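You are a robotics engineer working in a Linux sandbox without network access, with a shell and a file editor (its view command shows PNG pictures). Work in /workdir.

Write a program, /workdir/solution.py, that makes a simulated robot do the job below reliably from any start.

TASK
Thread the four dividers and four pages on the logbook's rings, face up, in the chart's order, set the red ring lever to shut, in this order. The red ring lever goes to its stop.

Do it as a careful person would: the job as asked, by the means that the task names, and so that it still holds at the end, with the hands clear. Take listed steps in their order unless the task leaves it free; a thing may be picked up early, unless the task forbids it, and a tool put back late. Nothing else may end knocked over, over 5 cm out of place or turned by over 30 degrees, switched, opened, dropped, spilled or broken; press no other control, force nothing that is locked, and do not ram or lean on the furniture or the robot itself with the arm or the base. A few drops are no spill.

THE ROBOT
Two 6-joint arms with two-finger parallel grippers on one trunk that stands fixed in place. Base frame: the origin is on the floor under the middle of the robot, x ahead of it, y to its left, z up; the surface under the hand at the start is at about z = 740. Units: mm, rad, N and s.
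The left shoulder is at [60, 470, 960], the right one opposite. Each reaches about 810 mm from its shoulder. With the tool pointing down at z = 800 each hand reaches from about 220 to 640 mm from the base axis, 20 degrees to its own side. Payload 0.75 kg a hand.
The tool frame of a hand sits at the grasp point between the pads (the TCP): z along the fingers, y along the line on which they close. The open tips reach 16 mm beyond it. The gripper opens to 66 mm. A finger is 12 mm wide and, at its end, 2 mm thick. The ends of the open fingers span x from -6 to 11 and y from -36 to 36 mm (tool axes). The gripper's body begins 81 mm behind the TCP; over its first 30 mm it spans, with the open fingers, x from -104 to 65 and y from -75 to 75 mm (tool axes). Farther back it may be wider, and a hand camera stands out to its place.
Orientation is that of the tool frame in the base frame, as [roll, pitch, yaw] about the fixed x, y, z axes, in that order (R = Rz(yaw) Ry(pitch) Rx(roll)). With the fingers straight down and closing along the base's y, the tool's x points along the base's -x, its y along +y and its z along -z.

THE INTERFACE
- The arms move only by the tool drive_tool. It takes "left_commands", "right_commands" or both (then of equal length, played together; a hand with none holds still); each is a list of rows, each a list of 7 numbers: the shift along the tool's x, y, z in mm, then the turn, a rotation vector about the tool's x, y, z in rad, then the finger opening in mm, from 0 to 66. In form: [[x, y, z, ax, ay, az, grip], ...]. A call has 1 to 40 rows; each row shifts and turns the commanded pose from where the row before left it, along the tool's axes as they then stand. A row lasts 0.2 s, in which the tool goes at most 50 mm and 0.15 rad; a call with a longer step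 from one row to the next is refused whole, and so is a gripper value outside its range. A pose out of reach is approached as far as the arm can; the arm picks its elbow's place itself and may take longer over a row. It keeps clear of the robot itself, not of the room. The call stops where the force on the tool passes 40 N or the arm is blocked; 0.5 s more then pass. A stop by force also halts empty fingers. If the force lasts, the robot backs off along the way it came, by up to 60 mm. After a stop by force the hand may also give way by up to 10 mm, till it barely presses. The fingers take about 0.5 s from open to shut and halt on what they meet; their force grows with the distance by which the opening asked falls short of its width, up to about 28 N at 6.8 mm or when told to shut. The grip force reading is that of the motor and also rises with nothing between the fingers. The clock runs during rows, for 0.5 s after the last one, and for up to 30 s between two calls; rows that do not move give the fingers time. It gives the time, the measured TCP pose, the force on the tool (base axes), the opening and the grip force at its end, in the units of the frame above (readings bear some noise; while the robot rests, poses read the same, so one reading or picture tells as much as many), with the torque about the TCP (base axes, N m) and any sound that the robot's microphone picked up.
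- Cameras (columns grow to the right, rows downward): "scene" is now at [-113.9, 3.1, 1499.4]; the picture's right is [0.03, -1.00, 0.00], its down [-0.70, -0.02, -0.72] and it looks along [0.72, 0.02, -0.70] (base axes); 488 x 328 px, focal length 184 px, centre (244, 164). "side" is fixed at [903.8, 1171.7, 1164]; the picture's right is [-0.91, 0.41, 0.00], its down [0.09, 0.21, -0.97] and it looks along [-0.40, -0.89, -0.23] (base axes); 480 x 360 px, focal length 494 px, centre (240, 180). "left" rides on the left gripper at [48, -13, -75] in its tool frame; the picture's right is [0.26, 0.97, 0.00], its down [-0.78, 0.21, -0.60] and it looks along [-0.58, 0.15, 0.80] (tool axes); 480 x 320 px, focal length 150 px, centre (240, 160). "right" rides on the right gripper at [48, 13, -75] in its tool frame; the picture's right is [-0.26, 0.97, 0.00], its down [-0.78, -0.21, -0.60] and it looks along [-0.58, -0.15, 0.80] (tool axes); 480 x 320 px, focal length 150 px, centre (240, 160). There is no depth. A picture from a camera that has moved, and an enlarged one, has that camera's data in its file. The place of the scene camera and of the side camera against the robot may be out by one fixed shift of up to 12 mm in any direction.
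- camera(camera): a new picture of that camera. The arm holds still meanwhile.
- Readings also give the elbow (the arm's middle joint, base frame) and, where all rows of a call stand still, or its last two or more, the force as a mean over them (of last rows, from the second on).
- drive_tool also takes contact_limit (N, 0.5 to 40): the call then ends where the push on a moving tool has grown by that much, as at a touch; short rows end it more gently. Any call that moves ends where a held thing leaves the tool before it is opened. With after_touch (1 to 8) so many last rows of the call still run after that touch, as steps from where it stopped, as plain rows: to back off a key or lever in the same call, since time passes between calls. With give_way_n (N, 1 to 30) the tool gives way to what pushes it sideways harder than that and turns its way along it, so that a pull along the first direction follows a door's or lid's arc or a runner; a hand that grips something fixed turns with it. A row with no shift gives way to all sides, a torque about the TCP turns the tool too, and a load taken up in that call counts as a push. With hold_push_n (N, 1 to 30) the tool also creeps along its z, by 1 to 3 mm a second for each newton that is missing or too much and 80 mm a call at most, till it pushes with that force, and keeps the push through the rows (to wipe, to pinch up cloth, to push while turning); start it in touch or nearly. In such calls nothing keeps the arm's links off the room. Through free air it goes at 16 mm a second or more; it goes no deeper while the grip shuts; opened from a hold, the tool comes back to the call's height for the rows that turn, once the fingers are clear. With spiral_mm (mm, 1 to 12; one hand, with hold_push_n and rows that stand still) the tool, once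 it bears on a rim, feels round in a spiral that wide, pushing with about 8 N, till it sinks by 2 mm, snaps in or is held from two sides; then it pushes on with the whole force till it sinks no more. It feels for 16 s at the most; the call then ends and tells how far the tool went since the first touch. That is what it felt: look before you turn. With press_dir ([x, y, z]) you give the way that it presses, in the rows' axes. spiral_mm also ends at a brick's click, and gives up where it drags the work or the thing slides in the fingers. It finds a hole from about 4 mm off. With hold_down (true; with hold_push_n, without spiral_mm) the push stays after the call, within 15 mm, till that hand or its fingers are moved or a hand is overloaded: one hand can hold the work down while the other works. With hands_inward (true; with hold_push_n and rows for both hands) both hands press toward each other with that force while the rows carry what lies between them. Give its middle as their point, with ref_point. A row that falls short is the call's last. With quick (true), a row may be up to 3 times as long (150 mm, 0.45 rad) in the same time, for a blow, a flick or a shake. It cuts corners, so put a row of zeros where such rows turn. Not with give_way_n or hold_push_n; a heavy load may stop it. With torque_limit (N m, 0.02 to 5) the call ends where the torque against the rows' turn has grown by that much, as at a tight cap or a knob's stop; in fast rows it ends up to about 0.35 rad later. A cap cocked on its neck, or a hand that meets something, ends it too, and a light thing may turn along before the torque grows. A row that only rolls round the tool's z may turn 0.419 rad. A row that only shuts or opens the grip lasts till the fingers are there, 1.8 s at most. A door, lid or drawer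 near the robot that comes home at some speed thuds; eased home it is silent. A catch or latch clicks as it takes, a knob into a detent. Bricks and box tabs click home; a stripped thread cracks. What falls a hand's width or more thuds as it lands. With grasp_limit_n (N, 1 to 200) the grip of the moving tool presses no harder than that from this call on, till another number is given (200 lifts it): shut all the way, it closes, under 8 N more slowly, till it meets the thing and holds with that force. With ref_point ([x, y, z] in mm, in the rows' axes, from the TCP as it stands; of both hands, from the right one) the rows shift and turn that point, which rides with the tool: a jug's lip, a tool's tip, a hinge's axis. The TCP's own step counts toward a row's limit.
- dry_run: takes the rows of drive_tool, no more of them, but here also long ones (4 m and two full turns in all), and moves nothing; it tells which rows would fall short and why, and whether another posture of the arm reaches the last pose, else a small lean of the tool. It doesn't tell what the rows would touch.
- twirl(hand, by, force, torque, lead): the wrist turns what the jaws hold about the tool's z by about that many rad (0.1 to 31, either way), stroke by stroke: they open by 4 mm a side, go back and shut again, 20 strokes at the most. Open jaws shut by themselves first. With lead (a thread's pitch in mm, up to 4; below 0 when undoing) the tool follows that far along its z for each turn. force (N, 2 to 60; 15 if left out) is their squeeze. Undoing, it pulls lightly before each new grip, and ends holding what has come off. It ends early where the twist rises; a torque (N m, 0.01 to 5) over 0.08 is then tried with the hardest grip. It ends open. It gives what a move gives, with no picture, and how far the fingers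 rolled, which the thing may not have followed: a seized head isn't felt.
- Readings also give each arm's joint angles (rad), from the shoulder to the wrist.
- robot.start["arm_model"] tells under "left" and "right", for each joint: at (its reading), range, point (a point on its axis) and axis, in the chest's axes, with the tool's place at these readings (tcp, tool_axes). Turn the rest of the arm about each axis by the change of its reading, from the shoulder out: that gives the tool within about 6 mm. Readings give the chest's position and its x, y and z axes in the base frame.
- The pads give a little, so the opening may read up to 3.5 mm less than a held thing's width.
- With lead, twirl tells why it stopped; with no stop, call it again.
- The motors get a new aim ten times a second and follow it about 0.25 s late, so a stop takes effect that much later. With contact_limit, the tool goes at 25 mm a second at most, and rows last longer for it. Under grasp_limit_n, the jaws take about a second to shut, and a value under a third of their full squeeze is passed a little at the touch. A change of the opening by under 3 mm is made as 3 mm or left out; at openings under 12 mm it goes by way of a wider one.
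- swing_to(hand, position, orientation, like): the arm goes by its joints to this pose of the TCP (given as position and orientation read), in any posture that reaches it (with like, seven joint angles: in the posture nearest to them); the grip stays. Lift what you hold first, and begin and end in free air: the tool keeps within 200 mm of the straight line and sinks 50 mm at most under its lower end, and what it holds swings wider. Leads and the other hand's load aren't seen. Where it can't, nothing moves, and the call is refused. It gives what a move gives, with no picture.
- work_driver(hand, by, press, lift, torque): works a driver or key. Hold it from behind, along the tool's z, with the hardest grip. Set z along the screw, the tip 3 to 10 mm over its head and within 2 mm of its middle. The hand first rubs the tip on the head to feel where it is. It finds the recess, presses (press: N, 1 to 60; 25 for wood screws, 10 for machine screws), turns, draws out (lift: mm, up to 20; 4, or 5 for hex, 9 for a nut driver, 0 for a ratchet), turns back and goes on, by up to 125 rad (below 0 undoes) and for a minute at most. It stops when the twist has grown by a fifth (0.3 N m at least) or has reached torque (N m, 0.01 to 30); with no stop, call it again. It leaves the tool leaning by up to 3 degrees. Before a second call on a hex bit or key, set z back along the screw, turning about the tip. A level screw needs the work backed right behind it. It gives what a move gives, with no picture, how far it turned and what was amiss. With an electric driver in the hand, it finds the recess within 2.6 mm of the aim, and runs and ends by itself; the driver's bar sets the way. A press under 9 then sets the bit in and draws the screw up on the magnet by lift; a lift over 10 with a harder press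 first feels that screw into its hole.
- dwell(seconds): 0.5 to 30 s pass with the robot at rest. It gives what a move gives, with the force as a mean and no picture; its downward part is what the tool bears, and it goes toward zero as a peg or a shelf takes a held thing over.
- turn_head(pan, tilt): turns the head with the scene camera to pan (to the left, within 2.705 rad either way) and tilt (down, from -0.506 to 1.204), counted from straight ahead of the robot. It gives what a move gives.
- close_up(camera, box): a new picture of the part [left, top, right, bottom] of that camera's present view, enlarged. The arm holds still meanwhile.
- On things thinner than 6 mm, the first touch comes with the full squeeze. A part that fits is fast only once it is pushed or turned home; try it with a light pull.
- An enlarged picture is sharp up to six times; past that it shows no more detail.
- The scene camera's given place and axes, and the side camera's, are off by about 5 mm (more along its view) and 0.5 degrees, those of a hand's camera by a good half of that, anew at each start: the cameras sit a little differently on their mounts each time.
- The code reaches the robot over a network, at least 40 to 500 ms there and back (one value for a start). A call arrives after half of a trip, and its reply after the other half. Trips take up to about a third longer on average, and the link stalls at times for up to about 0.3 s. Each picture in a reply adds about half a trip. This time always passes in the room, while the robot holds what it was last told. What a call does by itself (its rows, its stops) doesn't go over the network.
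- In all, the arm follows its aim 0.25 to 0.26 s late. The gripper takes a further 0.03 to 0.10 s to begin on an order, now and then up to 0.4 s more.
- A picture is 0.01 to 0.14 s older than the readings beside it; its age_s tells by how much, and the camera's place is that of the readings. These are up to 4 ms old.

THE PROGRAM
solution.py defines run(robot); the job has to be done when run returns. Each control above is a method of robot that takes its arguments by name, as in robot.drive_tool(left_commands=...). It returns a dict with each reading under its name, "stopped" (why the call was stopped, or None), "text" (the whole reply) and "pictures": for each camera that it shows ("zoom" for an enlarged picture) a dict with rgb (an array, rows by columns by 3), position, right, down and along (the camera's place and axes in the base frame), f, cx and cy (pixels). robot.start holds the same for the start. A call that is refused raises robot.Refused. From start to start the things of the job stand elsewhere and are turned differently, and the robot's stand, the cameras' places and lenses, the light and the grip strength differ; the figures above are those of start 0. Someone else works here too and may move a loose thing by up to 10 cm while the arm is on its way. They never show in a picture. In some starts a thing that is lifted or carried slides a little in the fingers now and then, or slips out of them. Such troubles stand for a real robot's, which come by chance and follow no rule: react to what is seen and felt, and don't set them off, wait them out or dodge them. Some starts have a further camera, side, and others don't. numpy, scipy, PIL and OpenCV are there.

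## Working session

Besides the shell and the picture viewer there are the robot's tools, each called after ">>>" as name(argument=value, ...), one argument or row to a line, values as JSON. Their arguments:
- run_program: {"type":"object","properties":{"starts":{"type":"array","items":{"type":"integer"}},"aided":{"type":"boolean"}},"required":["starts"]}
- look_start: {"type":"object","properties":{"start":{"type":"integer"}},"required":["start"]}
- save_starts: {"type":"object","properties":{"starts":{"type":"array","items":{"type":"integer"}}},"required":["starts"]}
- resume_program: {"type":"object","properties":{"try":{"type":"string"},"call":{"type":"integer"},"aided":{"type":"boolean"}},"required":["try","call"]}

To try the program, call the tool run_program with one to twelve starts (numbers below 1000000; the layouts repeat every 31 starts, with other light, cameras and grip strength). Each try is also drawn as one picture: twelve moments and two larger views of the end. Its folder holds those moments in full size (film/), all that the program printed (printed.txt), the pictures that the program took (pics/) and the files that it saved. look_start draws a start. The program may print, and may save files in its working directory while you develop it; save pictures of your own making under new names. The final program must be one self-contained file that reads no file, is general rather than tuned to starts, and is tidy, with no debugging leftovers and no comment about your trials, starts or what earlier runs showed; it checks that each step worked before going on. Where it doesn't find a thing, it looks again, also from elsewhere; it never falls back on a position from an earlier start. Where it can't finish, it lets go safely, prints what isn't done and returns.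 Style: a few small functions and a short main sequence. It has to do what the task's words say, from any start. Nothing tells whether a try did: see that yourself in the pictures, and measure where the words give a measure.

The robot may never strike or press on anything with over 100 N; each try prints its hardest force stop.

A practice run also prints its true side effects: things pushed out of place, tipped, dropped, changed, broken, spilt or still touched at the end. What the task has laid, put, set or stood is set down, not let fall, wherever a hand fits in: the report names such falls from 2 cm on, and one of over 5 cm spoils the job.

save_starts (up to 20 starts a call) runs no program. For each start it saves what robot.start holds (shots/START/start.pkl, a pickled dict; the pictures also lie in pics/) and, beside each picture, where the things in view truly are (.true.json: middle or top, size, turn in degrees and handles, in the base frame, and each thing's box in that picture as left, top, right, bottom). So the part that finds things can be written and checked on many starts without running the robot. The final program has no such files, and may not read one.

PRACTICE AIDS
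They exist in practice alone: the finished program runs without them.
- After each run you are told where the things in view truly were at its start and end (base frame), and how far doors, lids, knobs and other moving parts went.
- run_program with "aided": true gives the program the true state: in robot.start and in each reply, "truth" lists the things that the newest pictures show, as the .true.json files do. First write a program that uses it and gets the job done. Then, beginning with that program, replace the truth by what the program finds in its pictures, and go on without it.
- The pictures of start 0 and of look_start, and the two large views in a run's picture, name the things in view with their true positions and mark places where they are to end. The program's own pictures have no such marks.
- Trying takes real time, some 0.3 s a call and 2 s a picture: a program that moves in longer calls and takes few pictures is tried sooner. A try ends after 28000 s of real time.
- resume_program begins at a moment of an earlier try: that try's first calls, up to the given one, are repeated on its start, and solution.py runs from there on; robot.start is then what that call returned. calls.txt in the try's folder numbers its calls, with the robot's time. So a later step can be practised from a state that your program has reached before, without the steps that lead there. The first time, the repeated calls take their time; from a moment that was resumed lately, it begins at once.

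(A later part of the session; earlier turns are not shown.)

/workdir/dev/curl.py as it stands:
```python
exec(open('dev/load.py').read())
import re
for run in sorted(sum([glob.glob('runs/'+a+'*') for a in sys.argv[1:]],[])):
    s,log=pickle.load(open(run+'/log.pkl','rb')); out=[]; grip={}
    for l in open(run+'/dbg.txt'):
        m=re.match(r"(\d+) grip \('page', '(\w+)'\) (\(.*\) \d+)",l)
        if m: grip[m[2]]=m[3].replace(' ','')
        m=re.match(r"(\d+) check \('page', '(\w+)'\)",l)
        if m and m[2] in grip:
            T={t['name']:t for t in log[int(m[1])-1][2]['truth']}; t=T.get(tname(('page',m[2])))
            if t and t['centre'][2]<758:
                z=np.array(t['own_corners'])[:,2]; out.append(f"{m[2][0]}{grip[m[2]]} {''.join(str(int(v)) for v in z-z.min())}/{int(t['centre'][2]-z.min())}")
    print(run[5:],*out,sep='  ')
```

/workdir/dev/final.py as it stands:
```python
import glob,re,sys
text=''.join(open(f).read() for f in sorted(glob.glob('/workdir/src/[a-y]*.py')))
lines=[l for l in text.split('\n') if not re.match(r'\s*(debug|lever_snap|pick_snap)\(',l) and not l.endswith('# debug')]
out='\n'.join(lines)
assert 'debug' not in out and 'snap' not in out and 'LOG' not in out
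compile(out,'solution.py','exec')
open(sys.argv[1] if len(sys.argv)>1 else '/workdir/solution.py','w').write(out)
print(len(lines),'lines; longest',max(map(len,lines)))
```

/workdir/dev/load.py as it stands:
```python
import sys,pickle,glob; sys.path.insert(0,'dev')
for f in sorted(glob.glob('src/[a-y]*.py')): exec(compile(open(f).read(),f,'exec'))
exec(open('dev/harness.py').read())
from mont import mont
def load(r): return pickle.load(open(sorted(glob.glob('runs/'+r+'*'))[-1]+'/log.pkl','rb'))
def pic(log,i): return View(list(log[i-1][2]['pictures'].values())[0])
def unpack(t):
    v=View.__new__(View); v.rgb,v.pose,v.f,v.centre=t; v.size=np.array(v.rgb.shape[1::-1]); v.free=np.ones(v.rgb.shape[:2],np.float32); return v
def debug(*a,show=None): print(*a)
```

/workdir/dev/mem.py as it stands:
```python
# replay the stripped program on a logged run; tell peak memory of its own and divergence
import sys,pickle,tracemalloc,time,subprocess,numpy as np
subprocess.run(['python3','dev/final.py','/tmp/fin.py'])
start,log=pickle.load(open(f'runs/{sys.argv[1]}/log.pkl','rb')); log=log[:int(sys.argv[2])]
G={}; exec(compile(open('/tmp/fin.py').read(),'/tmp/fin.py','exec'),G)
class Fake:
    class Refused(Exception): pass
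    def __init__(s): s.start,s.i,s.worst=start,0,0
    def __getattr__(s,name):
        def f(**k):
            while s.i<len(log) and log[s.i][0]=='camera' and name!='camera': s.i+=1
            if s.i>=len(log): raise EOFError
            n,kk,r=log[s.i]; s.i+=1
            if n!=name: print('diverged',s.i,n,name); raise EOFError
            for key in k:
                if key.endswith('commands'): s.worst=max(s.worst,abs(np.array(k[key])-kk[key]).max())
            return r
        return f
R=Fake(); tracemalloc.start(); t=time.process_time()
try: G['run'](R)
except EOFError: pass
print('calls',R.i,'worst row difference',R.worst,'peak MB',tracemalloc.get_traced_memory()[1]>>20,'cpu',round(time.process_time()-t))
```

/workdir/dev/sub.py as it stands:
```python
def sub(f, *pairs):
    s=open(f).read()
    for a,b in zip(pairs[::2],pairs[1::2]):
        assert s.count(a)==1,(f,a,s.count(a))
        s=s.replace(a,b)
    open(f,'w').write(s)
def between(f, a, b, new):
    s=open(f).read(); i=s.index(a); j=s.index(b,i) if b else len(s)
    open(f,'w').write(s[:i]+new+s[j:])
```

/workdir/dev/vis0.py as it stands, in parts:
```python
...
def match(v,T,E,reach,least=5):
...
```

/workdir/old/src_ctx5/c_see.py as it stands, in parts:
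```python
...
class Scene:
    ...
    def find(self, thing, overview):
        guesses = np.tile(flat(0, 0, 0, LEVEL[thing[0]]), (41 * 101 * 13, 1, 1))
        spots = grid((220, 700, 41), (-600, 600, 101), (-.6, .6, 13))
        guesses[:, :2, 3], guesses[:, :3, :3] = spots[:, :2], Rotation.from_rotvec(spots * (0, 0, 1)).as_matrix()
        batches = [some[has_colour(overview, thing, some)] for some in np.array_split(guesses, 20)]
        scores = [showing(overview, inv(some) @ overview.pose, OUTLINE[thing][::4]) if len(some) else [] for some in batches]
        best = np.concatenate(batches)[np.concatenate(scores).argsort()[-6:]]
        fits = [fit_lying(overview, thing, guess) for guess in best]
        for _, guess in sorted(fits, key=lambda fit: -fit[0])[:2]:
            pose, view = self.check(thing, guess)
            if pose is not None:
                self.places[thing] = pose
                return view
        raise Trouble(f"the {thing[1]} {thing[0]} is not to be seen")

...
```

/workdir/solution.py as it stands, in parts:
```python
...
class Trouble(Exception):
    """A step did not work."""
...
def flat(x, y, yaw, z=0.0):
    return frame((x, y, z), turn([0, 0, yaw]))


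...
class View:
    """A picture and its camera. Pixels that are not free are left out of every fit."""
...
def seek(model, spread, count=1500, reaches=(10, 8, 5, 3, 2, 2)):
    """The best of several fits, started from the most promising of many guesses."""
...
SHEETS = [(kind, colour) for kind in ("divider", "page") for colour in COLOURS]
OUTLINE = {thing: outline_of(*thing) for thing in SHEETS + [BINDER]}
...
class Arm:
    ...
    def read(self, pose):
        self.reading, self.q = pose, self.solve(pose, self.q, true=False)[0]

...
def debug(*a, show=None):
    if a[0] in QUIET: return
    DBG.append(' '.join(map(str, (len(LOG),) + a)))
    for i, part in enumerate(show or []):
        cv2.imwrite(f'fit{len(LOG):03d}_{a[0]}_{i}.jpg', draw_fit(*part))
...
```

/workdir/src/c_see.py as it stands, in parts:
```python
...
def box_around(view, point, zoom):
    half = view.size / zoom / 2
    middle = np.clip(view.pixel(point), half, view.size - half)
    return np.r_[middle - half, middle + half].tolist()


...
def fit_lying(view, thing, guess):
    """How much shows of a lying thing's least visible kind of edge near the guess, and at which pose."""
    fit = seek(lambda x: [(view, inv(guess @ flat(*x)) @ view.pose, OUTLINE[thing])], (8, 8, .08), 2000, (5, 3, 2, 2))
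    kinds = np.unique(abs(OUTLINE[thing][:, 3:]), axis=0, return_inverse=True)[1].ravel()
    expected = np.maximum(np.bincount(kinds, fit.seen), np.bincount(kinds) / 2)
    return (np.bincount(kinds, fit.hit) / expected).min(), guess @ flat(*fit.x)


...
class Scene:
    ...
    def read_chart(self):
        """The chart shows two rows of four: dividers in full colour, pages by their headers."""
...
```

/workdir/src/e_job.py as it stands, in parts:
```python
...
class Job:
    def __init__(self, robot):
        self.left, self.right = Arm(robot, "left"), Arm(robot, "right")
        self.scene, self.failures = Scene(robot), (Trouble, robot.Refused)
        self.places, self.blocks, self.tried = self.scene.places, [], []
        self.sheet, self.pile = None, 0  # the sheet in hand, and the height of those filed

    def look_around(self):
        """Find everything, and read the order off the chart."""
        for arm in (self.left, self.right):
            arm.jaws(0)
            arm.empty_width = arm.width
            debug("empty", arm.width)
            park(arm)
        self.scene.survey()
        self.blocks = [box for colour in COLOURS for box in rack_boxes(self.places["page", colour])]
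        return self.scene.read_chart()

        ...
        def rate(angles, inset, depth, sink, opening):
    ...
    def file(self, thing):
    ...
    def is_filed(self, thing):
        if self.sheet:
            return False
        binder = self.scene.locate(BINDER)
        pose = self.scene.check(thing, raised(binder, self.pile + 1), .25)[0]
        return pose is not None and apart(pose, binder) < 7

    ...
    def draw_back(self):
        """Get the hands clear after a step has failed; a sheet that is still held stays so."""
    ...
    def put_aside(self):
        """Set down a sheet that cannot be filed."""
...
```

```bash
cd /workdir && sed -i "s|(\\\\(.\*\\\\) \\\\d+)\",l)|(.*)\",l)|; s|m\[3\].replace(' ','')|' '.join(m[3].strip('[]').replace('. ',' ').split()[3:7])|" dev/curl.py && python3 dev/curl.py 038; for r in runs/039*; do grep -h "grip ('page', 'blue" $r/dbg.txt 2>/dev/null| sed "s|^|$r |"; done; grep -n "" runs/041_start17/calls.txt | sed -n '70,160p' | grep -E "camera|close_up" | cut -d: -f2 | cut -d' ' -f1 | tr '\n' ' '
```

```text
038_start10342  b66 44 30 34 0100/0  g66 36 0 26 0000/0  y66 36 0 26 1101/1  r66 36 0 26 1001/1
038_start1266  b66 52 30 42 0300/0  g66 36 0 26 0000/0  y66 36 0 26 0000/0  r66 36 0 26 1001/1
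038_start155109  b66 44 30 34 0000/0  g66 36 0 26 0000/0  y66 36 0 26 1110/1  r66 36 0 26 1001/1
038_start2387  b90 60 15 34 0300/0  g90 36 30 34 0000/0  y90 36 30 34 0300/0  r90 44 30 34 0001/1
038_start31036  b66 44 30 34 0000/0  g66 36 0 26 0000/0  y66 36 0 26 0000/0  r66 36 0 26 1001/1
038_start372013  b66 44 30 34 0000/0  g66 36 0 26 0000/0  y66 36 0 26 1101/1  r66 36 0 26 0001/1
038_start620356  b90 60 15 34 0300/0  g90 36 30 34 0000/0  y90 36 30 34 1201/1  r90 44 30 34 1001/1
038_start930022  b66 44 30 34 0000/0  g66 36 0 26 0000/0  y66 36 0 26 0000/0  r66 36 0 26 1001/1
runs/039_start153392 74 grip ('page', 'blue') (54, 44, 15) 34 26.2
runs/039_start329097 76 grip ('page', 'blue') (66, 44, 30) 34 24.9
runs/039_start371624 72 grip ('page', 'blue') (90, 60, 15) 34 21.1
runs/039_start401208 74 grip ('page', 'blue') (66, 44, 30) 34 24.9
runs/039_start544508 74 grip ('page', 'blue') (66, 44, 30) 34 25.0
runs/039_start59085 89 grip ('page', 'blue') (66, 44, 30) 34 24.9
runs/039_start592160 74 grip ('page', 'blue') (66, 52, 30) 42 24.5
runs/039_start661364 79 grip ('page', 'blue') (66, 44, 30) 34 24.9
runs/039_start73732 77 grip ('page', 'blue') (66, 44, 30) 34 24.9
runs/039_start834416 78 grip ('page', 'blue') (66, 44, 30) 34 25.1
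runs/039_start95784 71 grip ('page', 'blue') (66, 52, 30) 42 23.3
71 72 73 76 78 91 92 93 102 103 104 114 115 117 118 119 122 123 127 128 130 131 133 134 136 137 143 144 145 148 150 
```

```bash
cd /workdir && python3 dev/final.py && awk 'length>116{print FILENAME":"FNR": "length": "$0}' solution.py; grep -n "#" solution.py | cut -c1-150; tail -45 solution.py
```

```text
1115 lines; longest 128
solution.py:469: 118:     fit = seek(lambda x: [(view, inv(guess @ flat(*x)) @ view.pose, OUTLINE[thing])], (8, 8, .08), 2000, (5, 3, 2, 2))
solution.py:482: 118:     fits = [fit_lying(view, thing, guess) for guess in np.concatenate(batches)[np.concatenate(scores).argsort()[-6:]]]
solution.py:502: 117:         view = View(self.robot.close_up(camera="scene", box=box_around(self.whole, point, zoom))["pictures"]["zoom"])
solution.py:604: 123:     fit = seek(lambda x: [(view, arm.true_at(arm.q, arm.errors + play @ x, loads) @ arm.mount, edges)], np.ones(len(play)))
solution.py:616: 122:     return Fit(lambda x: [(view, view.pose, placed(middle @ frame(x), rim)) for view in views], [4] * 3, (3, 2, 2), start)
solution.py:691: 120:                               for k, view in enumerate(behind)], [5, 5, .03] + [1] * 3 + [.005] * 3, 1000, (7, 4, 2, 2))
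solution.py:815: 123:         choices = [max((rate(angles, *rest) for rest in product((8, 12), (12, 15, 18), (1, 4), shapes)), key=itemgetter(0))
solution.py:1114: 128:         print(f"Stopped, because {trouble}. Not done:", *[f"the {colour} {kind}," for kind, colour in order], "the ring lever.")
23:TIP = np.array([3.0, 0.0, 16.0])  # where the fingertips meet, in the tool frame
30:# ---------------------------------------------------------------- geometry
87:# ---------------------------------------------------------------- fitting outlines to pictures
238:POSTS = HOLES + (0, 0, 30)  # their tips
240:# ---------------------------------------------------------------- the arms
257:    # joint offsets, joint sag per N m, shift and turn of the base, shift and turn of the tool
425:# ---------------------------------------------------------------- seeing
427:# hue, its play and the least saturation
624:        self.held = inv(arm.pose @ frame(TIP)) @ pose  # seen from the fingertips
704:# ---------------------------------------------------------------- keeping clear
746:# ---------------------------------------------------------------- the job
748:HANGING = frame((360, 24, 935), turn([0, np.pi / 2, 0]))  # hung upright, even a page stays flat
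749:RELEASE = 30  # the opening at which a sheet is let go
750:# The holes' way onto the posts, as (to the left, up) from their tips. A page is hooked on
751:# and drawn back a little, because it would buckle if it were pushed.
753:PIVOT = np.array([-71, 32, 3.4])  # of the lever, in the binder's frame
781:        self.sheet, self.pile = None, 0  # the sheet in hand, and the height of those filed
837:        for lower, back in ((5, 24), (4, 10), (0, 0)):  # the lower finger has to pass under the edge
841:        if thing[0] == "page":  # lift the corner first, so that the slanting pinch does not crease it
929:            if (holes[:, 1:] < (-4, 2)).all(1).any():  # its edge is caught behind a post
941:            way = [self.aligned(holes * (1, 1, 0), (-1, -2))]  # draws on a page that rests on the tips
965:            if kind == "divider":  # its stiff edge has to end just above the pile, so as not to drop on it
        hand, edges = np.concatenate(hand_points(arm.sign, RELEASE)), put(inv(arm.pose), self.sheet.outline())
        boxes = self.obstacles() + [rings_box(self.places[BINDER])]
        for pitch, x, y in product((15, 20, 25, 35, 45), (340, 410), range(-300, 251, 25)):
            spot = tool_at((x, y, 0), -90 * arm.sign, pitch, 90 + 90 * arm.sign)
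            spot = raised(spot, TABLE + self.pile + 5 - put(spot, edges)[:, 2].min())
            room = min(gap_to(put(spot, edges), boxes), gap_to(put(spot, hand), boxes) - 15)
            if room > 2 and arm.reaches(raised(spot, 140), spot):
                return spot
        raise Trouble("there is no free spot")

    def put_aside(self):
        """Set down a sheet that cannot be filed."""
        with suppress(*self.failures):
            spot = self.free_spot()
            self.sheet.arm.swing(raised(spot, 140))
            self.sheet.arm.go(spot, pace=10)
            self.sheet = None
        self.draw_back()

    def achieve(self, action, done, tries=5):
        for _ in range(tries):
            try:
                action()
            except self.failures as trouble:
                print("Trying again, because", trouble)
                self.draw_back()
            if done():
                return
        raise Trouble("no try worked")


def run(robot):
    job, order = Job(robot), []
    try:
        job.achieve(lambda: order.extend(job.look_around()), lambda: order)
        while order:
            job.achieve(lambda: job.file(order[0]), lambda: job.is_filed(order[0]))
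            order.pop(0)
            job.pile += 1
        job.achieve(job.shut_rings, job.rings_are_shut)
        print("All eight sheets are on the rings, and the rings are shut.")
    except job.failures as trouble:
        if job.sheet:
            job.put_aside()
        print(f"Stopped, because {trouble}. Not done:", *[f"the {colour} {kind}," for kind, colour in order], "the ring lever.")
```

```bash
cd /workdir && python3 - <<'E'
exec(open('dev/sub.py').read())
f='src/c_see.py'
sub(f,'''    fit = seek(lambda x: [(view, inv(guess @ flat(*x)) @ view.pose, OUTLINE[thing])], (8, 8, .08), 2000, (5, 3, 2, 2))
''','''    fit = seek(lambda x: [(view, inv(guess @ flat(*x)) @ view.pose, OUTLINE[thing])],
               (8, 8, .08), 2000, (5, 3, 2, 2))
''')
sub(f,'''    fits = [fit_lying(view, thing, guess) for guess in np.concatenate(batches)[np.concatenate(scores).argsort()[-6:]]]
''','''    best = np.concatenate(batches)[np.concatenate(scores).argsort()[-6:]]
    fits = [fit_lying(view, thing, guess) for guess in best]
''')
sub(f,'''        view = View(self.robot.close_up(camera="scene", box=box_around(self.whole, point, zoom))["pictures"]["zoom"])
''','''        reply = self.robot.close_up(camera="scene", box=box_around(self.whole, point, zoom))
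        view = View(reply["pictures"]["zoom"])
''')
sub(f,'''loads) @ arm.mount, edges)], np.ones(len(play)))
''','''loads) @ arm.mount, edges)],
               np.ones(len(play)))
''')
sub(f,''' for view in views], [4] * 3, (3, 2, 2), start)
''',''' for view in views],
               [4] * 3, (3, 2, 2), start)
''')
sub(f,'''enumerate(behind)], [5, 5, .03]''','''enumerate(behind)],
                   [5, 5, .03]''')
f='src/e_job.py'
sub(f,'''        choices = [max((rate(angles, *rest) for rest in product((8, 12), (12, 15, 18), (1, 4), shapes)), key=itemgetter(0))
''','''        details = list(product((8, 12), (12, 15, 18), (1, 4), shapes))
        choices = [max((rate(angles, *detail) for detail in details), key=itemgetter(0))
''')
sub(f,'''        self.places, self.blocks, self.tried = self.scene.places, [], []
        self.sheet, self.pile = None, 0  # the sheet in hand, and the height of those filed
''','''        self.places, self.blocks, self.order, self.tried = self.scene.places, [], [], []
        self.sheet, self.pile = None, 0  # the sheet in hand, and how many are filed, each 1 mm high
''')
sub(f,"        return self.scene.read_chart()","        self.order = self.scene.read_chart()")
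s=open(f).read()
s=s[:s.index("    def achieve(self")]+'''    def give_up(self, trouble):
        if self.sheet:
            self.put_aside()
        undone = [f"the {colour} {kind}" for kind, colour in (self.order or SHEETS)[self.pile:]]
        print(f"Stopped, because {trouble}. Not done:", ", ".join(undone + ["the ring lever."]))

    def achieve(self, action, done, tries=5):
        """Try the action till it is seen to be done."""
        for _ in range(tries):
            try:
                action()
            except self.failures as trouble:
                print("A step was broken off, because", trouble)
                debug("TROUBLE", trouble)
                self.draw_back()
            if done():
                return
        raise Trouble("a step failed again and again")


def run(robot):
    job = Job(robot)
    try:
        job.achieve(job.look_around, lambda: job.order)
        for thing in job.order:
            job.achieve(lambda: job.file(thing), lambda: job.is_filed(thing))
            job.pile += 1
        job.achieve(job.shut_rings, job.rings_are_shut)
        print("All eight sheets are on the rings, and the rings are shut.")
    except job.failures as trouble:
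        job.give_up(trouble)
'''
open(f,'w').write(s)
E
sed -i 's/tracemalloc.start(); //' dev/mem.py; python3 dev/mem.py 039_start544508 800; python3 dev/final.py; cp solution.py old/final_a.py; python3 -c "
import random; random.seed(11)
print([l+31*random.randint(5,30000) for l in (2,7,9,11,17,28,26,16,24,0,20,18)])"
```

```text
1126 lines; longest 115
A step was broken off, because its holes do not go onto the posts
1126 lines; longest 115
[459670, 879570, 568766, 870553, 793710, 473181, 459136, 516011, 868737, 596812, 193057, 187723]
Traceback (most recent call last):
  File "/workdir/dev/mem.py", line 20, in <module>
    try: G['run'](R)
         ~~~~~~~~^^^
  File "/tmp/fin.py", line 1120, in run
    job.achieve(lambda: job.file(thing), lambda: job.is_filed(thing))
    ~~~~~~~~~~~^^^^^^^^^^^^^^^^^^^^^^^^^^^^^^^^^^^^^^^^^^^^^^^^^^^^^^
  File "/tmp/fin.py", line 1106, in achieve
    action()
    ~~~~~~^^
  File "/tmp/fin.py", line 1120, in <lambda>
    job.achieve(lambda: job.file(thing), lambda: job.is_filed(thing))
                        ~~~~~~~~^^^^^^^
  File "/tmp/fin.py", line 1002, in file
    self.bring_to_posts()
    ~~~~~~~~~~~~~~~~~~~^^
  File "/tmp/fin.py", line 908, in bring_to_posts
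    arm.swing(raised(backed(above, 60), 40))
    ~~~~~~~~~^^^^^^^^^^^^^^^^^^^^^^^^^^^^^^^
  File "/tmp/fin.py", line 386, in swing
    self.play(np.linspace(first, last, int(count) + 2)[1:])
    ~~~~~~~~~^^^^^^^^^^^^^^^^^^^^^^^^^^^^^^^^^^^^^^^^^^^^^^
  File "/tmp/fin.py", line 348, in play
    reply = self.robot.drive_tool(**self.commands(some))
  File "/workdir/dev/mem.py", line 16, in f
    if key.endswith('commands'): s.worst=max(s.worst,abs(np.array(k[key])-kk[key]).max())
                                                         ~~~~~~~~~~~~~~~~^~~~~~~~
ValueError: operands could not be broadcast together with shapes (13,7) (14,7) 
```

```bash
cd /workdir && sed -i "s|if key.endswith('commands'): s.worst=max(s.worst,abs(np.array(k\[key\])-kk\[key\]).max())|if key.endswith('commands'):\n                    d=abs(np.array(k[key])-kk[key]).max() if len(k[key])==len(kk[key]) else 99\n                    if d>10*s.worst: print('call',s.i,key,d)\n                    s.worst=max(s.worst,d)\n                    if d==99: raise EOFError|" dev/mem.py && (OPENBLAS_NUM_THREADS=1 OMP_NUM_THREADS=1 python3 dev/mem.py 039_start544508 800 > /tmp/new.txt 2>&1 &) ; sed "s|subprocess.run.*||; s|/tmp/fin.py|/tmp/old.py|g" dev/mem.py > /tmp/mem_old.py; python3 - <<'E'
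import re
t=open('/workdir/runs/039_start544508/solution.py').read().split('# ---- dev harness')[0]
open('/tmp/old.py','w').write('\n'.join(l for l in t.split('\n') if not re.match(r'\s*(debug|lever_snap|pick_snap)\(',l) and not l.endswith('# debug')))
E
OPENBLAS_NUM_THREADS=1 OMP_NUM_THREADS=1 python3 /tmp/mem_old.py 039_start544508 800; sleep 10; echo NEW; cat /tmp/new.txt
```

```text
Trying again, because its holes do not go onto the posts
All eight sheets are on the rings, and the rings are shut.
calls 726 worst row difference 0 peak MB 0 cpu 225
NEW
1126 lines; longest 115
A step was broken off, because its holes do not go onto the posts
All eight sheets are on the rings, and the rings are shut.
calls 726 worst row difference 0 peak MB 0 cpu 212
```

>>> run_program(
  starts=[459670,879570,568766,870553,793710,473181,459136,516011,868737,596812,193057,187723],
)

```text
start 459670: the program ran to its end; ended at 994 s after 615 calls; force stops 0; side effects: none; picture: runs/042_start459670/film.png
truly, at the start (base frame, mm): blue divider middle [564.0, 279.0, 786.0], turned -93.0 degrees; shut down page middle [380.0, -254.0, 762.0], its own corners [[294.0, -204.0, 761.0], [294.0, -312.0, 762.0], [465.0, -312.0, 762.0], [465.0, -204.0, 762.0]], 100% lying open; green divider middle [549.0, -412.0, 786.0], turned -92.0 degrees; cameras page middle [380.0, 436.0, 762.0], its own corners [[295.0, 486.0, 761.0], [295.0, 378.0, 761.0], [466.0, 378.0, 762.0], [466.0, 486.0, 762.0]], 100% lying open; yellow divider middle [566.0, 442.0, 786.0], turned -94.0 degrees; batteries page middle [380.0, -388.0, 762.0], its own corners [[294.0, -338.0, 761.0], [294.0, -446.0, 761.0], [465.0, -446.0, 762.0], [465.0, -338.0, 762.0]], 100% lying open; red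 divider middle [560.0, -251.0, 786.0], turned -90.0 degrees; start up page middle [380.0, 302.0, 762.0], its own corners [[295.0, 352.0, 761.0], [295.0, 244.0, 761.0], [466.0, 244.0, 762.0], [466.0, 352.0, 762.0]], 100% lying open; logbook binder middle [459.0, -68.0, 756.0], turned -94.0 degrees; red ring lever middle [377.0, 1.0, 751.0], turned to 45.0 degrees (shut 0.0, open 45.0); logbook ring bow middle [464.0, 9.0, 774.0], turned to 45.0 degrees (shut 0.0, open 45.0); logbook front cover middle [472.0, 137.0, 741.0], turned to -0.0 degrees (shut 90.0, open 0.0); logbook spine middle [466.0, 35.0, 741.0], turned to -0.0 degrees (shut 90.0, open 0.0)
truly, at the end (base frame, mm): blue divider middle [460.0, -78.0, 744.0], turned -95.0 degrees; shut down page middle [458.0, -73.0, 745.0], its own corners [[379.0, -13.0, 745.0], [367.0, -121.0, 745.0], [537.0, -140.0, 745.0], [549.0, -33.0, 745.0]], 100% lying open; green divider middle [462.0, -78.0, 746.0], turned -94.0 degrees; cameras page middle [460.0, -73.0, 747.0], its own corners [[379.0, -14.0, 747.0], [369.0, -122.0, 747.0], [539.0, -139.0, 747.0], [550.0, -31.0, 747.0]], 100% lying open; yellow divider middle [458.0, -77.0, 748.0], turned -95.0 degrees; batteries page middle [460.0, -72.0, 749.0], its own corners [[379.0, -14.0, 749.0], [370.0, -122.0, 749.0], [540.0, -137.0, 749.0], [550.0, -30.0, 749.0]], 100% lying open; red divider middle [460.0, -78.0, 750.0], turned -95.0 degrees; start up page middle [460.0, -75.0, 751.0], its own corners [[379.0, -18.0, 751.0], [370.0, -125.0, 750.0], [540.0, -140.0, 750.0], [550.0, -32.0, 751.0]], 100% lying open; logbook binder middle [461.0, -66.0, 756.0], turned -95.0 degrees; red ring lever middle [388.0, 5.0, 761.0], turned to -0.0 degrees (shut 0.0, open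 45.0)
truly, parts that move: red ring lever turns from 0 (shut) to 45 (open) degrees: 45 at the start, -0 to 45 on the way, -0 at the end; logbook ring bow turns from 0 (shut) to 45 (open) degrees: 45 at the start, -0 to 45 on the way, -0 at the end; logbook front cover turns from 90 (shut) to 0 (open) degrees: -0 at the start, -0 to 1.5 on the way, -0 at the end; logbook spine turns from 90 (shut) to 0 (open) degrees: -0 at the start, -2 to -0 on the way, -0 at the end; hole punch lever turns from 0 (shut) to 16 (open) degrees: -0 at the start, -0 to -0 on the way, -0 at the end
All eight sheets are on the rings, and the rings are shut.

start 879570: the program ran to its end; ended at 975 s after 569 calls; force stops 0; side effects: none; picture: runs/042_start879570/film.png
truly, at the start (base frame, mm): blue divider middle [546.0, 267.0, 786.0], turned -96.0 degrees; shut down page middle [380.0, -254.0, 762.0], its own corners [[294.0, -204.0, 761.0], [294.0, -312.0, 762.0], [465.0, -312.0, 762.0], [465.0, -204.0, 762.0]], 100% lying open; green divider middle [537.0, -426.0, 786.0], turned -90.0 degrees; cameras page middle [380.0, 436.0, 762.0], its own corners [[295.0, 486.0, 761.0], [295.0, 378.0, 761.0], [466.0, 378.0, 762.0], [466.0, 486.0, 762.0]], 100% lying open; yellow divider middle [554.0, 450.0, 786.0], turned -89.0 degrees; batteries page middle [380.0, -388.0, 762.0], its own corners [[294.0, -338.0, 761.0], [294.0, -446.0, 761.0], [465.0, -446.0, 762.0], [465.0, -338.0, 762.0]], 100% lying open; red divider middle [568.0, -250.0, 786.0], turned -90.0 degrees; start up page middle [380.0, 302.0, 762.0], its own corners [[295.0, 352.0, 761.0], [295.0, 244.0, 761.0], [466.0, 244.0, 762.0], [466.0, 352.0, 762.0]], 100% lying open; logbook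 binder middle [473.0, -83.0, 756.0], turned -95.0 degrees; red ring lever middle [392.0, -12.0, 751.0], turned to 45.0 degrees (shut 0.0, open 45.0); logbook ring bow middle [480.0, -6.0, 774.0], turned to 45.0 degrees (shut 0.0, open 45.0); logbook front cover middle [491.0, 121.0, 741.0], turned to -0.0 degrees (shut 90.0, open 0.0); logbook spine middle [482.0, 19.0, 741.0], turned to -0.0 degrees (shut 90.0, open 0.0)
truly, at the end (base frame, mm): blue divider middle [472.0, -92.0, 744.0], turned -96.0 degrees; shut down page middle [470.0, -87.0, 745.0], its own corners [[392.0, -26.0, 745.0], [377.0, -133.0, 745.0], [547.0, -156.0, 745.0], [561.0, -49.0, 745.0]], 100% lying open; green divider middle [472.0, -93.0, 746.0], turned -96.0 degrees; cameras page middle [472.0, -86.0, 747.0], its own corners [[392.0, -28.0, 747.0], [381.0, -135.0, 747.0], [551.0, -153.0, 747.0], [562.0, -46.0, 747.0]], 100% lying open; yellow divider middle [470.0, -92.0, 748.0], turned -96.0 degrees; batteries page middle [470.0, -87.0, 749.0], its own corners [[391.0, -27.0, 749.0], [378.0, -135.0, 749.0], [548.0, -155.0, 749.0], [561.0, -47.0, 749.0]], 100% lying open; red divider middle [471.0, -92.0, 750.0], turned -96.0 degrees; start up page middle [471.0, -89.0, 751.0], its own corners [[391.0, -31.0, 751.0], [380.0, -138.0, 750.0], [550.0, -156.0, 750.0], [561.0, -49.0, 751.0]], 100% lying open; logbook binder middle [472.0, -80.0, 756.0], turned -96.0 degrees; red ring lever middle [401.0, -8.0, 761.0], turned to -0.0 degrees (shut 0.0, open 45.0)
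truly, parts that move: red ring lever turns from 0 (shut) to 45 (open) degrees: 45 at the start, -0 to 45 on the way, -0 at the end; logbook ring bow turns from 0 (shut) to 45 (open) degrees: 45 at the start, -0 to 45 on the way, -0 at the end; logbook front cover turns from 90 (shut) to 0 (open) degrees: -0 at the start, -0 to 1.4 on the way, -0 at the end; logbook spine turns from 90 (shut) to 0 (open) degrees: -0 at the start, -1.9 to 0.2 on the way, -0 at the end; hole punch lever turns from 0 (shut) to 16 (open) degrees: -0 at the start, -0 to -0 on the way, -0 at the end
All eight sheets are on the rings, and the rings are shut.

start 568766: the program ran to its end; ended at 1240 s after 613 calls; force stops 0; side effects: none; picture: runs/042_start568766/film.png
truly, at the start (base frame, mm): blue divider middle [553.0, 284.0, 786.0], turned -83.0 degrees; shut down page middle [380.0, -254.0, 762.0], its own corners [[294.0, -204.0, 761.0], [294.0, -312.0, 762.0], [465.0, -312.0, 762.0], [465.0, -204.0, 762.0]], 100% lying open; green divider middle [551.0, -410.0, 786.0], turned -96.0 degrees; cameras page middle [380.0, 436.0, 762.0], its own corners [[295.0, 486.0, 761.0], [295.0, 378.0, 761.0], [466.0, 378.0, 762.0], [466.0, 486.0, 762.0]], 100% lying open; yellow divider middle [565.0, 453.0, 786.0], turned -94.0 degrees; batteries page middle [380.0, -388.0, 762.0], its own corners [[294.0, -338.0, 761.0], [294.0, -446.0, 761.0], [465.0, -446.0, 762.0], [465.0, -338.0, 762.0]], 100% lying open; red divider middle [554.0, -253.0, 786.0], turned -90.0 degrees; start up page middle [380.0, 302.0, 762.0], its own corners [[295.0, 352.0, 761.0], [295.0, 244.0, 761.0], [466.0, 244.0, 762.0], [466.0, 352.0, 762.0]], 100% lying open; logbook binder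 middle [446.0, -87.0, 756.0], turned -93.0 degrees; red ring lever middle [363.0, -18.0, 751.0], turned to 45.0 degrees (shut 0.0, open 45.0); logbook ring bow middle [450.0, -10.0, 774.0], turned to 45.0 degrees (shut 0.0, open 45.0); logbook spine middle [452.0, 16.0, 741.0], turned to -0.0 degrees (shut 90.0, open 0.0); logbook front cover middle [457.0, 118.0, 741.0], turned to -0.0 degrees (shut 90.0, open 0.0)
truly, at the end (base frame, mm): blue divider middle [445.0, -99.0, 744.0], turned -94.0 degrees; shut down page middle [441.0, -96.0, 745.0], its own corners [[361.0, -38.0, 745.0], [351.0, -145.0, 745.0], [521.0, -162.0, 745.0], [531.0, -55.0, 745.0]], 100% lying open; green divider middle [444.0, -101.0, 746.0], turned -95.0 degrees; cameras page middle [446.0, -96.0, 747.0], its own corners [[361.0, -45.0, 747.0], [360.0, -153.0, 747.0], [531.0, -155.0, 747.0], [532.0, -47.0, 747.0]], 100% lying open; yellow divider middle [446.0, -99.0, 748.0], turned -93.0 degrees; batteries page middle [444.0, -95.0, 749.0], its own corners [[362.0, -39.0, 749.0], [355.0, -147.0, 749.0], [525.0, -158.0, 749.0], [532.0, -50.0, 749.0]], 100% lying open; red divider middle [445.0, -100.0, 750.0], turned -94.0 degrees; start up page middle [444.0, -95.0, 751.0], its own corners [[362.0, -40.0, 751.0], [356.0, -148.0, 750.0], [526.0, -157.0, 750.0], [532.0, -50.0, 751.0]], 100% lying open; logbook binder middle [445.0, -88.0, 756.0], turned -93.0 degrees; red ring lever middle [370.0, -20.0, 761.0], turned to -0.0 degrees (shut 0.0, open 45.0)
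truly, parts that move: red ring lever turns from 0 (shut) to 45 (open) degrees: 45 at the start, -0 to 45 on the way, -0 at the end; logbook ring bow turns from 0 (shut) to 45 (open) degrees: 45 at the start, -0 to 45 on the way, -0 at the end; logbook spine turns from 90 (shut) to 0 (open) degrees: -0 at the start, -0.2 to -0 on the way, -0 at the end; logbook front cover turns from 90 (shut) to 0 (open) degrees: -0 at the start, -0 to 0.1 on the way, -0 at the end; hole punch lever turns from 0 (shut) to 16 (open) degrees: -0 at the start, -0 to -0 on the way, -0 at the end
All eight sheets are on the rings, and the rings are shut.

start 870553: the program ran to its end; ended at 963 s after 600 calls; force stops 0; side effects: none; picture: runs/042_start870553/film.png
truly, at the start (base frame, mm): blue divider middle [552.0, 300.0, 786.0], turned -91.0 degrees; shut down page middle [380.0, -254.0, 762.0], its own corners [[294.0, -204.0, 761.0], [294.0, -312.0, 762.0], [465.0, -312.0, 762.0], [465.0, -204.0, 762.0]], 100% lying open; green divider middle [569.0, -391.0, 786.0], turned -91.0 degrees; cameras page middle [380.0, 436.0, 762.0], its own corners [[295.0, 486.0, 761.0], [295.0, 378.0, 761.0], [466.0, 378.0, 762.0], [466.0, 486.0, 762.0]], 100% lying open; yellow divider middle [543.0, 456.0, 786.0], turned -85.0 degrees; batteries page middle [380.0, -388.0, 762.0], its own corners [[294.0, -338.0, 761.0], [294.0, -446.0, 761.0], [465.0, -446.0, 762.0], [465.0, -338.0, 762.0]], 100% lying open; red divider middle [553.0, -243.0, 786.0], turned -91.0 degrees; start up page middle [380.0, 302.0, 762.0], its own corners [[295.0, 352.0, 761.0], [295.0, 244.0, 761.0], [466.0, 244.0, 762.0], [466.0, 352.0, 762.0]], 100% lying open; logbook binder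 middle [457.0, -63.0, 756.0], turned -95.0 degrees; red ring lever middle [376.0, 9.0, 751.0], turned to 45.0 degrees (shut 0.0, open 45.0); logbook ring bow middle [464.0, 14.0, 774.0], turned to 45.0 degrees (shut 0.0, open 45.0); logbook front cover middle [476.0, 142.0, 741.0], turned to -0.0 degrees (shut 90.0, open 0.0); logbook spine middle [466.0, 40.0, 741.0], turned to -0.0 degrees (shut 90.0, open 0.0)
truly, at the end (base frame, mm): blue divider middle [455.0, -75.0, 744.0], turned -95.0 degrees; shut down page middle [455.0, -70.0, 745.0], its own corners [[375.0, -11.0, 745.0], [364.0, -118.0, 745.0], [534.0, -136.0, 745.0], [545.0, -29.0, 745.0]], 100% lying open; green divider middle [454.0, -74.0, 746.0], turned -94.0 degrees; cameras page middle [454.0, -69.0, 747.0], its own corners [[374.0, -12.0, 747.0], [364.0, -119.0, 747.0], [534.0, -135.0, 747.0], [544.0, -27.0, 747.0]], 100% lying open; yellow divider middle [454.0, -76.0, 748.0], turned -95.0 degrees; batteries page middle [454.0, -70.0, 749.0], its own corners [[375.0, -10.0, 749.0], [362.0, -117.0, 749.0], [531.0, -138.0, 749.0], [545.0, -31.0, 749.0]], 100% lying open; red divider middle [454.0, -75.0, 750.0], turned -95.0 degrees; start up page middle [454.0, -72.0, 751.0], its own corners [[374.0, -13.0, 751.0], [363.0, -120.0, 750.0], [533.0, -138.0, 750.0], [544.0, -31.0, 751.0]], 100% lying open; logbook binder middle [456.0, -62.0, 756.0], turned -95.0 degrees; red ring lever middle [384.0, 9.0, 761.0], turned to -0.0 degrees (shut 0.0, open 45.0)
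truly, parts that move: red ring lever turns from 0 (shut) to 45 (open) degrees: 45 at the start, -0 to 45 on the way, -0 at the end; logbook ring bow turns from 0 (shut) to 45 (open) degrees: 45 at the start, -0 to 45 on the way, -0 at the end; logbook front cover turns from 90 (shut) to 0 (open) degrees: -0 at the start, -0 to 0.4 on the way, -0 at the end; logbook spine turns from 90 (shut) to 0 (open) degrees: -0 at the start, -0.6 to -0 on the way, -0 at the end; hole punch lever turns from 0 (shut) to 16 (open) degrees: -0 at the start, -0 to -0 on the way, -0 at the end
All eight sheets are on the rings, and the rings are shut.

start 793710: the program ran to its end; ended at 1077 s after 554 calls; force stops 0; side effects: none; picture: runs/042_start793710/film.png
truly, at the start (base frame, mm): blue divider middle [510.0, 231.0, 786.0], turned -83.0 degrees; shut down page middle [330.0, -304.0, 762.0], its own corners [[244.0, -254.0, 761.0], [244.0, -362.0, 762.0], [415.0, -362.0, 762.0], [415.0, -254.0, 762.0]], 100% lying open; green divider middle [507.0, -453.0, 786.0], turned -92.0 degrees; cameras page middle [330.0, 386.0, 762.0], its own corners [[245.0, 436.0, 761.0], [245.0, 328.0, 761.0], [416.0, 328.0, 762.0], [416.0, 436.0, 762.0]], 100% lying open; yellow divider middle [512.0, 400.0, 786.0], turned -89.0 degrees; batteries page middle [330.0, -438.0, 762.0], its own corners [[244.0, -388.0, 761.0], [244.0, -496.0, 761.0], [415.0, -496.0, 762.0], [415.0, -388.0, 762.0]], 100% lying open; red divider middle [506.0, -287.0, 786.0], turned -86.0 degrees; start up page middle [330.0, 252.0, 762.0], its own corners [[245.0, 302.0, 761.0], [245.0, 194.0, 761.0], [416.0, 194.0, 762.0], [416.0, 302.0, 762.0]], 100% lying open; logbook binder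 middle [440.0, -111.0, 756.0], turned -88.0 degrees; red ring lever middle [351.0, -51.0, 751.0], turned to 45.0 degrees (shut 0.0, open 45.0); logbook front cover middle [432.0, 94.0, 741.0], turned to -0.0 degrees (shut 90.0, open 0.0); logbook ring bow middle [437.0, -35.0, 774.0], turned to 45.0 degrees (shut 0.0, open 45.0); logbook spine middle [436.0, -9.0, 741.0], turned to -0.0 degrees (shut 90.0, open 0.0)
truly, at the end (base frame, mm): blue divider middle [439.0, -121.0, 744.0], turned -89.0 degrees; shut down page middle [440.0, -117.0, 745.0], its own corners [[354.0, -66.0, 745.0], [354.0, -174.0, 745.0], [525.0, -175.0, 744.0], [525.0, -67.0, 745.0]], 100% lying open; green divider middle [441.0, -121.0, 746.0], turned -89.0 degrees; cameras page middle [440.0, -117.0, 747.0], its own corners [[354.0, -67.0, 747.0], [354.0, -175.0, 747.0], [525.0, -175.0, 747.0], [525.0, -67.0, 747.0]], 100% lying open; yellow divider middle [440.0, -120.0, 748.0], turned -89.0 degrees; batteries page middle [439.0, -117.0, 749.0], its own corners [[354.0, -67.0, 749.0], [354.0, -175.0, 749.0], [525.0, -174.0, 749.0], [525.0, -66.0, 749.0]], 100% lying open; red divider middle [440.0, -121.0, 750.0], turned -89.0 degrees; start up page middle [443.0, -116.0, 753.0], its own corners [[354.0, -73.0, 751.0], [363.0, -181.0, 750.0], [532.0, -168.0, 750.0], [525.0, -60.0, 750.0]], 100% lying open; logbook binder middle [440.0, -109.0, 756.0], turned -88.0 degrees; red ring lever middle [359.0, -48.0, 761.0], turned to -0.0 degrees (shut 0.0, open 45.0); box file middle [755.0, -550.0, 920.0], turned -90.0 degrees
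truly, parts that move: red ring lever turns from 0 (shut) to 45 (open) degrees: 45 at the start, -0 to 45 on the way, -0 at the end; logbook front cover turns from 90 (shut) to 0 (open) degrees: -0 at the start, -0 to 1.3 on the way, -0 at the end; logbook ring bow turns from 0 (shut) to 45 (open) degrees: 45 at the start, -0 to 45 on the way, -0 at the end; logbook spine turns from 90 (shut) to 0 (open) degrees: -0 at the start, -1.8 to -0 on the way, -0 at the end; hole punch lever turns from 0 (shut) to 16 (open) degrees: -0 at the start, -0 to -0 on the way, -0 at the end
All eight sheets are on the rings, and the rings are shut.

start 473181: the program ran to its end; ended at 910 s after 604 calls; force stops 0; side effects: none; picture: runs/042_start473181/film.png
truly, at the start (base frame, mm): blue divider middle [555.0, 298.0, 786.0], turned -90.0 degrees; shut down page middle [380.0, -254.0, 762.0], its own corners [[295.0, -204.0, 761.0], [294.0, -312.0, 762.0], [465.0, -312.0, 762.0], [465.0, -204.0, 762.0]], 100% lying open; green divider middle [549.0, -413.0, 786.0], turned -96.0 degrees; cameras page middle [380.0, 436.0, 762.0], its own corners [[295.0, 486.0, 761.0], [295.0, 378.0, 761.0], [465.0, 378.0, 762.0], [465.0, 486.0, 762.0]], 100% lying open; yellow divider middle [566.0, 462.0, 786.0], turned -89.0 degrees; batteries page middle [380.0, -388.0, 762.0], its own corners [[295.0, -338.0, 761.0], [295.0, -446.0, 761.0], [465.0, -446.0, 762.0], [465.0, -338.0, 762.0]], 100% lying open; red divider middle [538.0, -247.0, 786.0], turned -89.0 degrees; start up page middle [380.0, 302.0, 762.0], its own corners [[295.0, 352.0, 761.0], [295.0, 244.0, 761.0], [465.0, 244.0, 762.0], [465.0, 352.0, 762.0]], 100% lying open; logbook binder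 middle [452.0, -61.0, 756.0], turned -85.0 degrees; red ring lever middle [360.0, -4.0, 751.0], turned to 45.0 degrees (shut 0.0, open 45.0); logbook front cover middle [435.0, 144.0, 741.0], turned to -0.0 degrees (shut 90.0, open 0.0); logbook ring bow middle [445.0, 16.0, 774.0], turned to 45.0 degrees (shut 0.0, open 45.0); logbook spine middle [443.0, 42.0, 741.0], turned to -0.0 degrees (shut 90.0, open 0.0)
truly, at the end (base frame, mm): blue divider middle [453.0, -70.0, 744.0], turned -86.0 degrees; shut down page middle [448.0, -66.0, 745.0], its own corners [[362.0, -18.0, 745.0], [364.0, -126.0, 745.0], [535.0, -122.0, 745.0], [533.0, -14.0, 745.0]], 100% lying open; green divider middle [452.0, -71.0, 746.0], turned -86.0 degrees; cameras page middle [449.0, -66.0, 747.0], its own corners [[362.0, -19.0, 747.0], [365.0, -127.0, 747.0], [536.0, -122.0, 747.0], [533.0, -14.0, 747.0]], 100% lying open; yellow divider middle [450.0, -71.0, 748.0], turned -86.0 degrees; batteries page middle [449.0, -66.0, 749.0], its own corners [[362.0, -19.0, 749.0], [366.0, -127.0, 749.0], [537.0, -121.0, 749.0], [533.0, -13.0, 749.0]], 100% lying open; red divider middle [451.0, -71.0, 750.0], turned -86.0 degrees; start up page middle [451.0, -67.0, 751.0], its own corners [[362.0, -24.0, 751.0], [370.0, -131.0, 750.0], [541.0, -119.0, 750.0], [533.0, -11.0, 751.0]], 100% lying open; logbook binder middle [449.0, -58.0, 756.0], turned -86.0 degrees; red ring lever middle [367.0, 1.0, 761.0], turned to -0.0 degrees (shut 0.0, open 45.0)
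truly, parts that move: red ring lever turns from 0 (shut) to 45 (open) degrees: 45 at the start, -0 to 45 on the way, -0 at the end; logbook front cover turns from 90 (shut) to 0 (open) degrees: -0 at the start, -0 to 2.2 on the way, -0 at the end; logbook ring bow turns from 0 (shut) to 45 (open) degrees: 45 at the start, -0 to 45 on the way, -0 at the end; logbook spine turns from 90 (shut) to 0 (open) degrees: -0 at the start, -3 to -0 on the way, -0 at the end; hole punch lever turns from 0 (shut) to 16 (open) degrees: -0 at the start, -0 to -0 on the way, -0 at the end
All eight sheets are on the rings, and the rings are shut.

start 459136: the program ran to its end; ended at 986 s after 551 calls; force stops 0; side effects: none; picture: runs/042_start459136/film.png
truly, at the start (base frame, mm): blue divider middle [554.0, 263.0, 786.0], turned -91.0 degrees; shut down page middle [380.0, -254.0, 762.0], its own corners [[294.0, -204.0, 761.0], [294.0, -312.0, 762.0], [465.0, -312.0, 762.0], [465.0, -204.0, 762.0]], 100% lying open; green divider middle [555.0, -408.0, 786.0], turned -85.0 degrees; cameras page middle [380.0, 436.0, 762.0], its own corners [[295.0, 486.0, 761.0], [295.0, 378.0, 761.0], [466.0, 378.0, 762.0], [466.0, 486.0, 762.0]], 100% lying open; yellow divider middle [541.0, 449.0, 786.0], turned -86.0 degrees; batteries page middle [380.0, -388.0, 762.0], its own corners [[294.0, -338.0, 761.0], [294.0, -446.0, 761.0], [465.0, -446.0, 762.0], [465.0, -338.0, 762.0]], 100% lying open; red divider middle [568.0, -250.0, 786.0], turned -90.0 degrees; start up page middle [380.0, 302.0, 762.0], its own corners [[295.0, 352.0, 761.0], [295.0, 244.0, 761.0], [466.0, 244.0, 762.0], [466.0, 352.0, 762.0]], 100% lying open; logbook binder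 middle [510.0, -69.0, 756.0], turned -107.0 degrees; red ring lever middle [445.0, 18.0, 751.0], turned to 45.0 degrees (shut 0.0, open 45.0); logbook ring bow middle [532.0, 5.0, 774.0], turned to 45.0 degrees (shut 0.0, open 45.0); logbook spine middle [540.0, 30.0, 741.0], turned to -0.0 degrees (shut 90.0, open 0.0); logbook front cover middle [570.0, 128.0, 741.0], turned to -0.0 degrees (shut 90.0, open 0.0)
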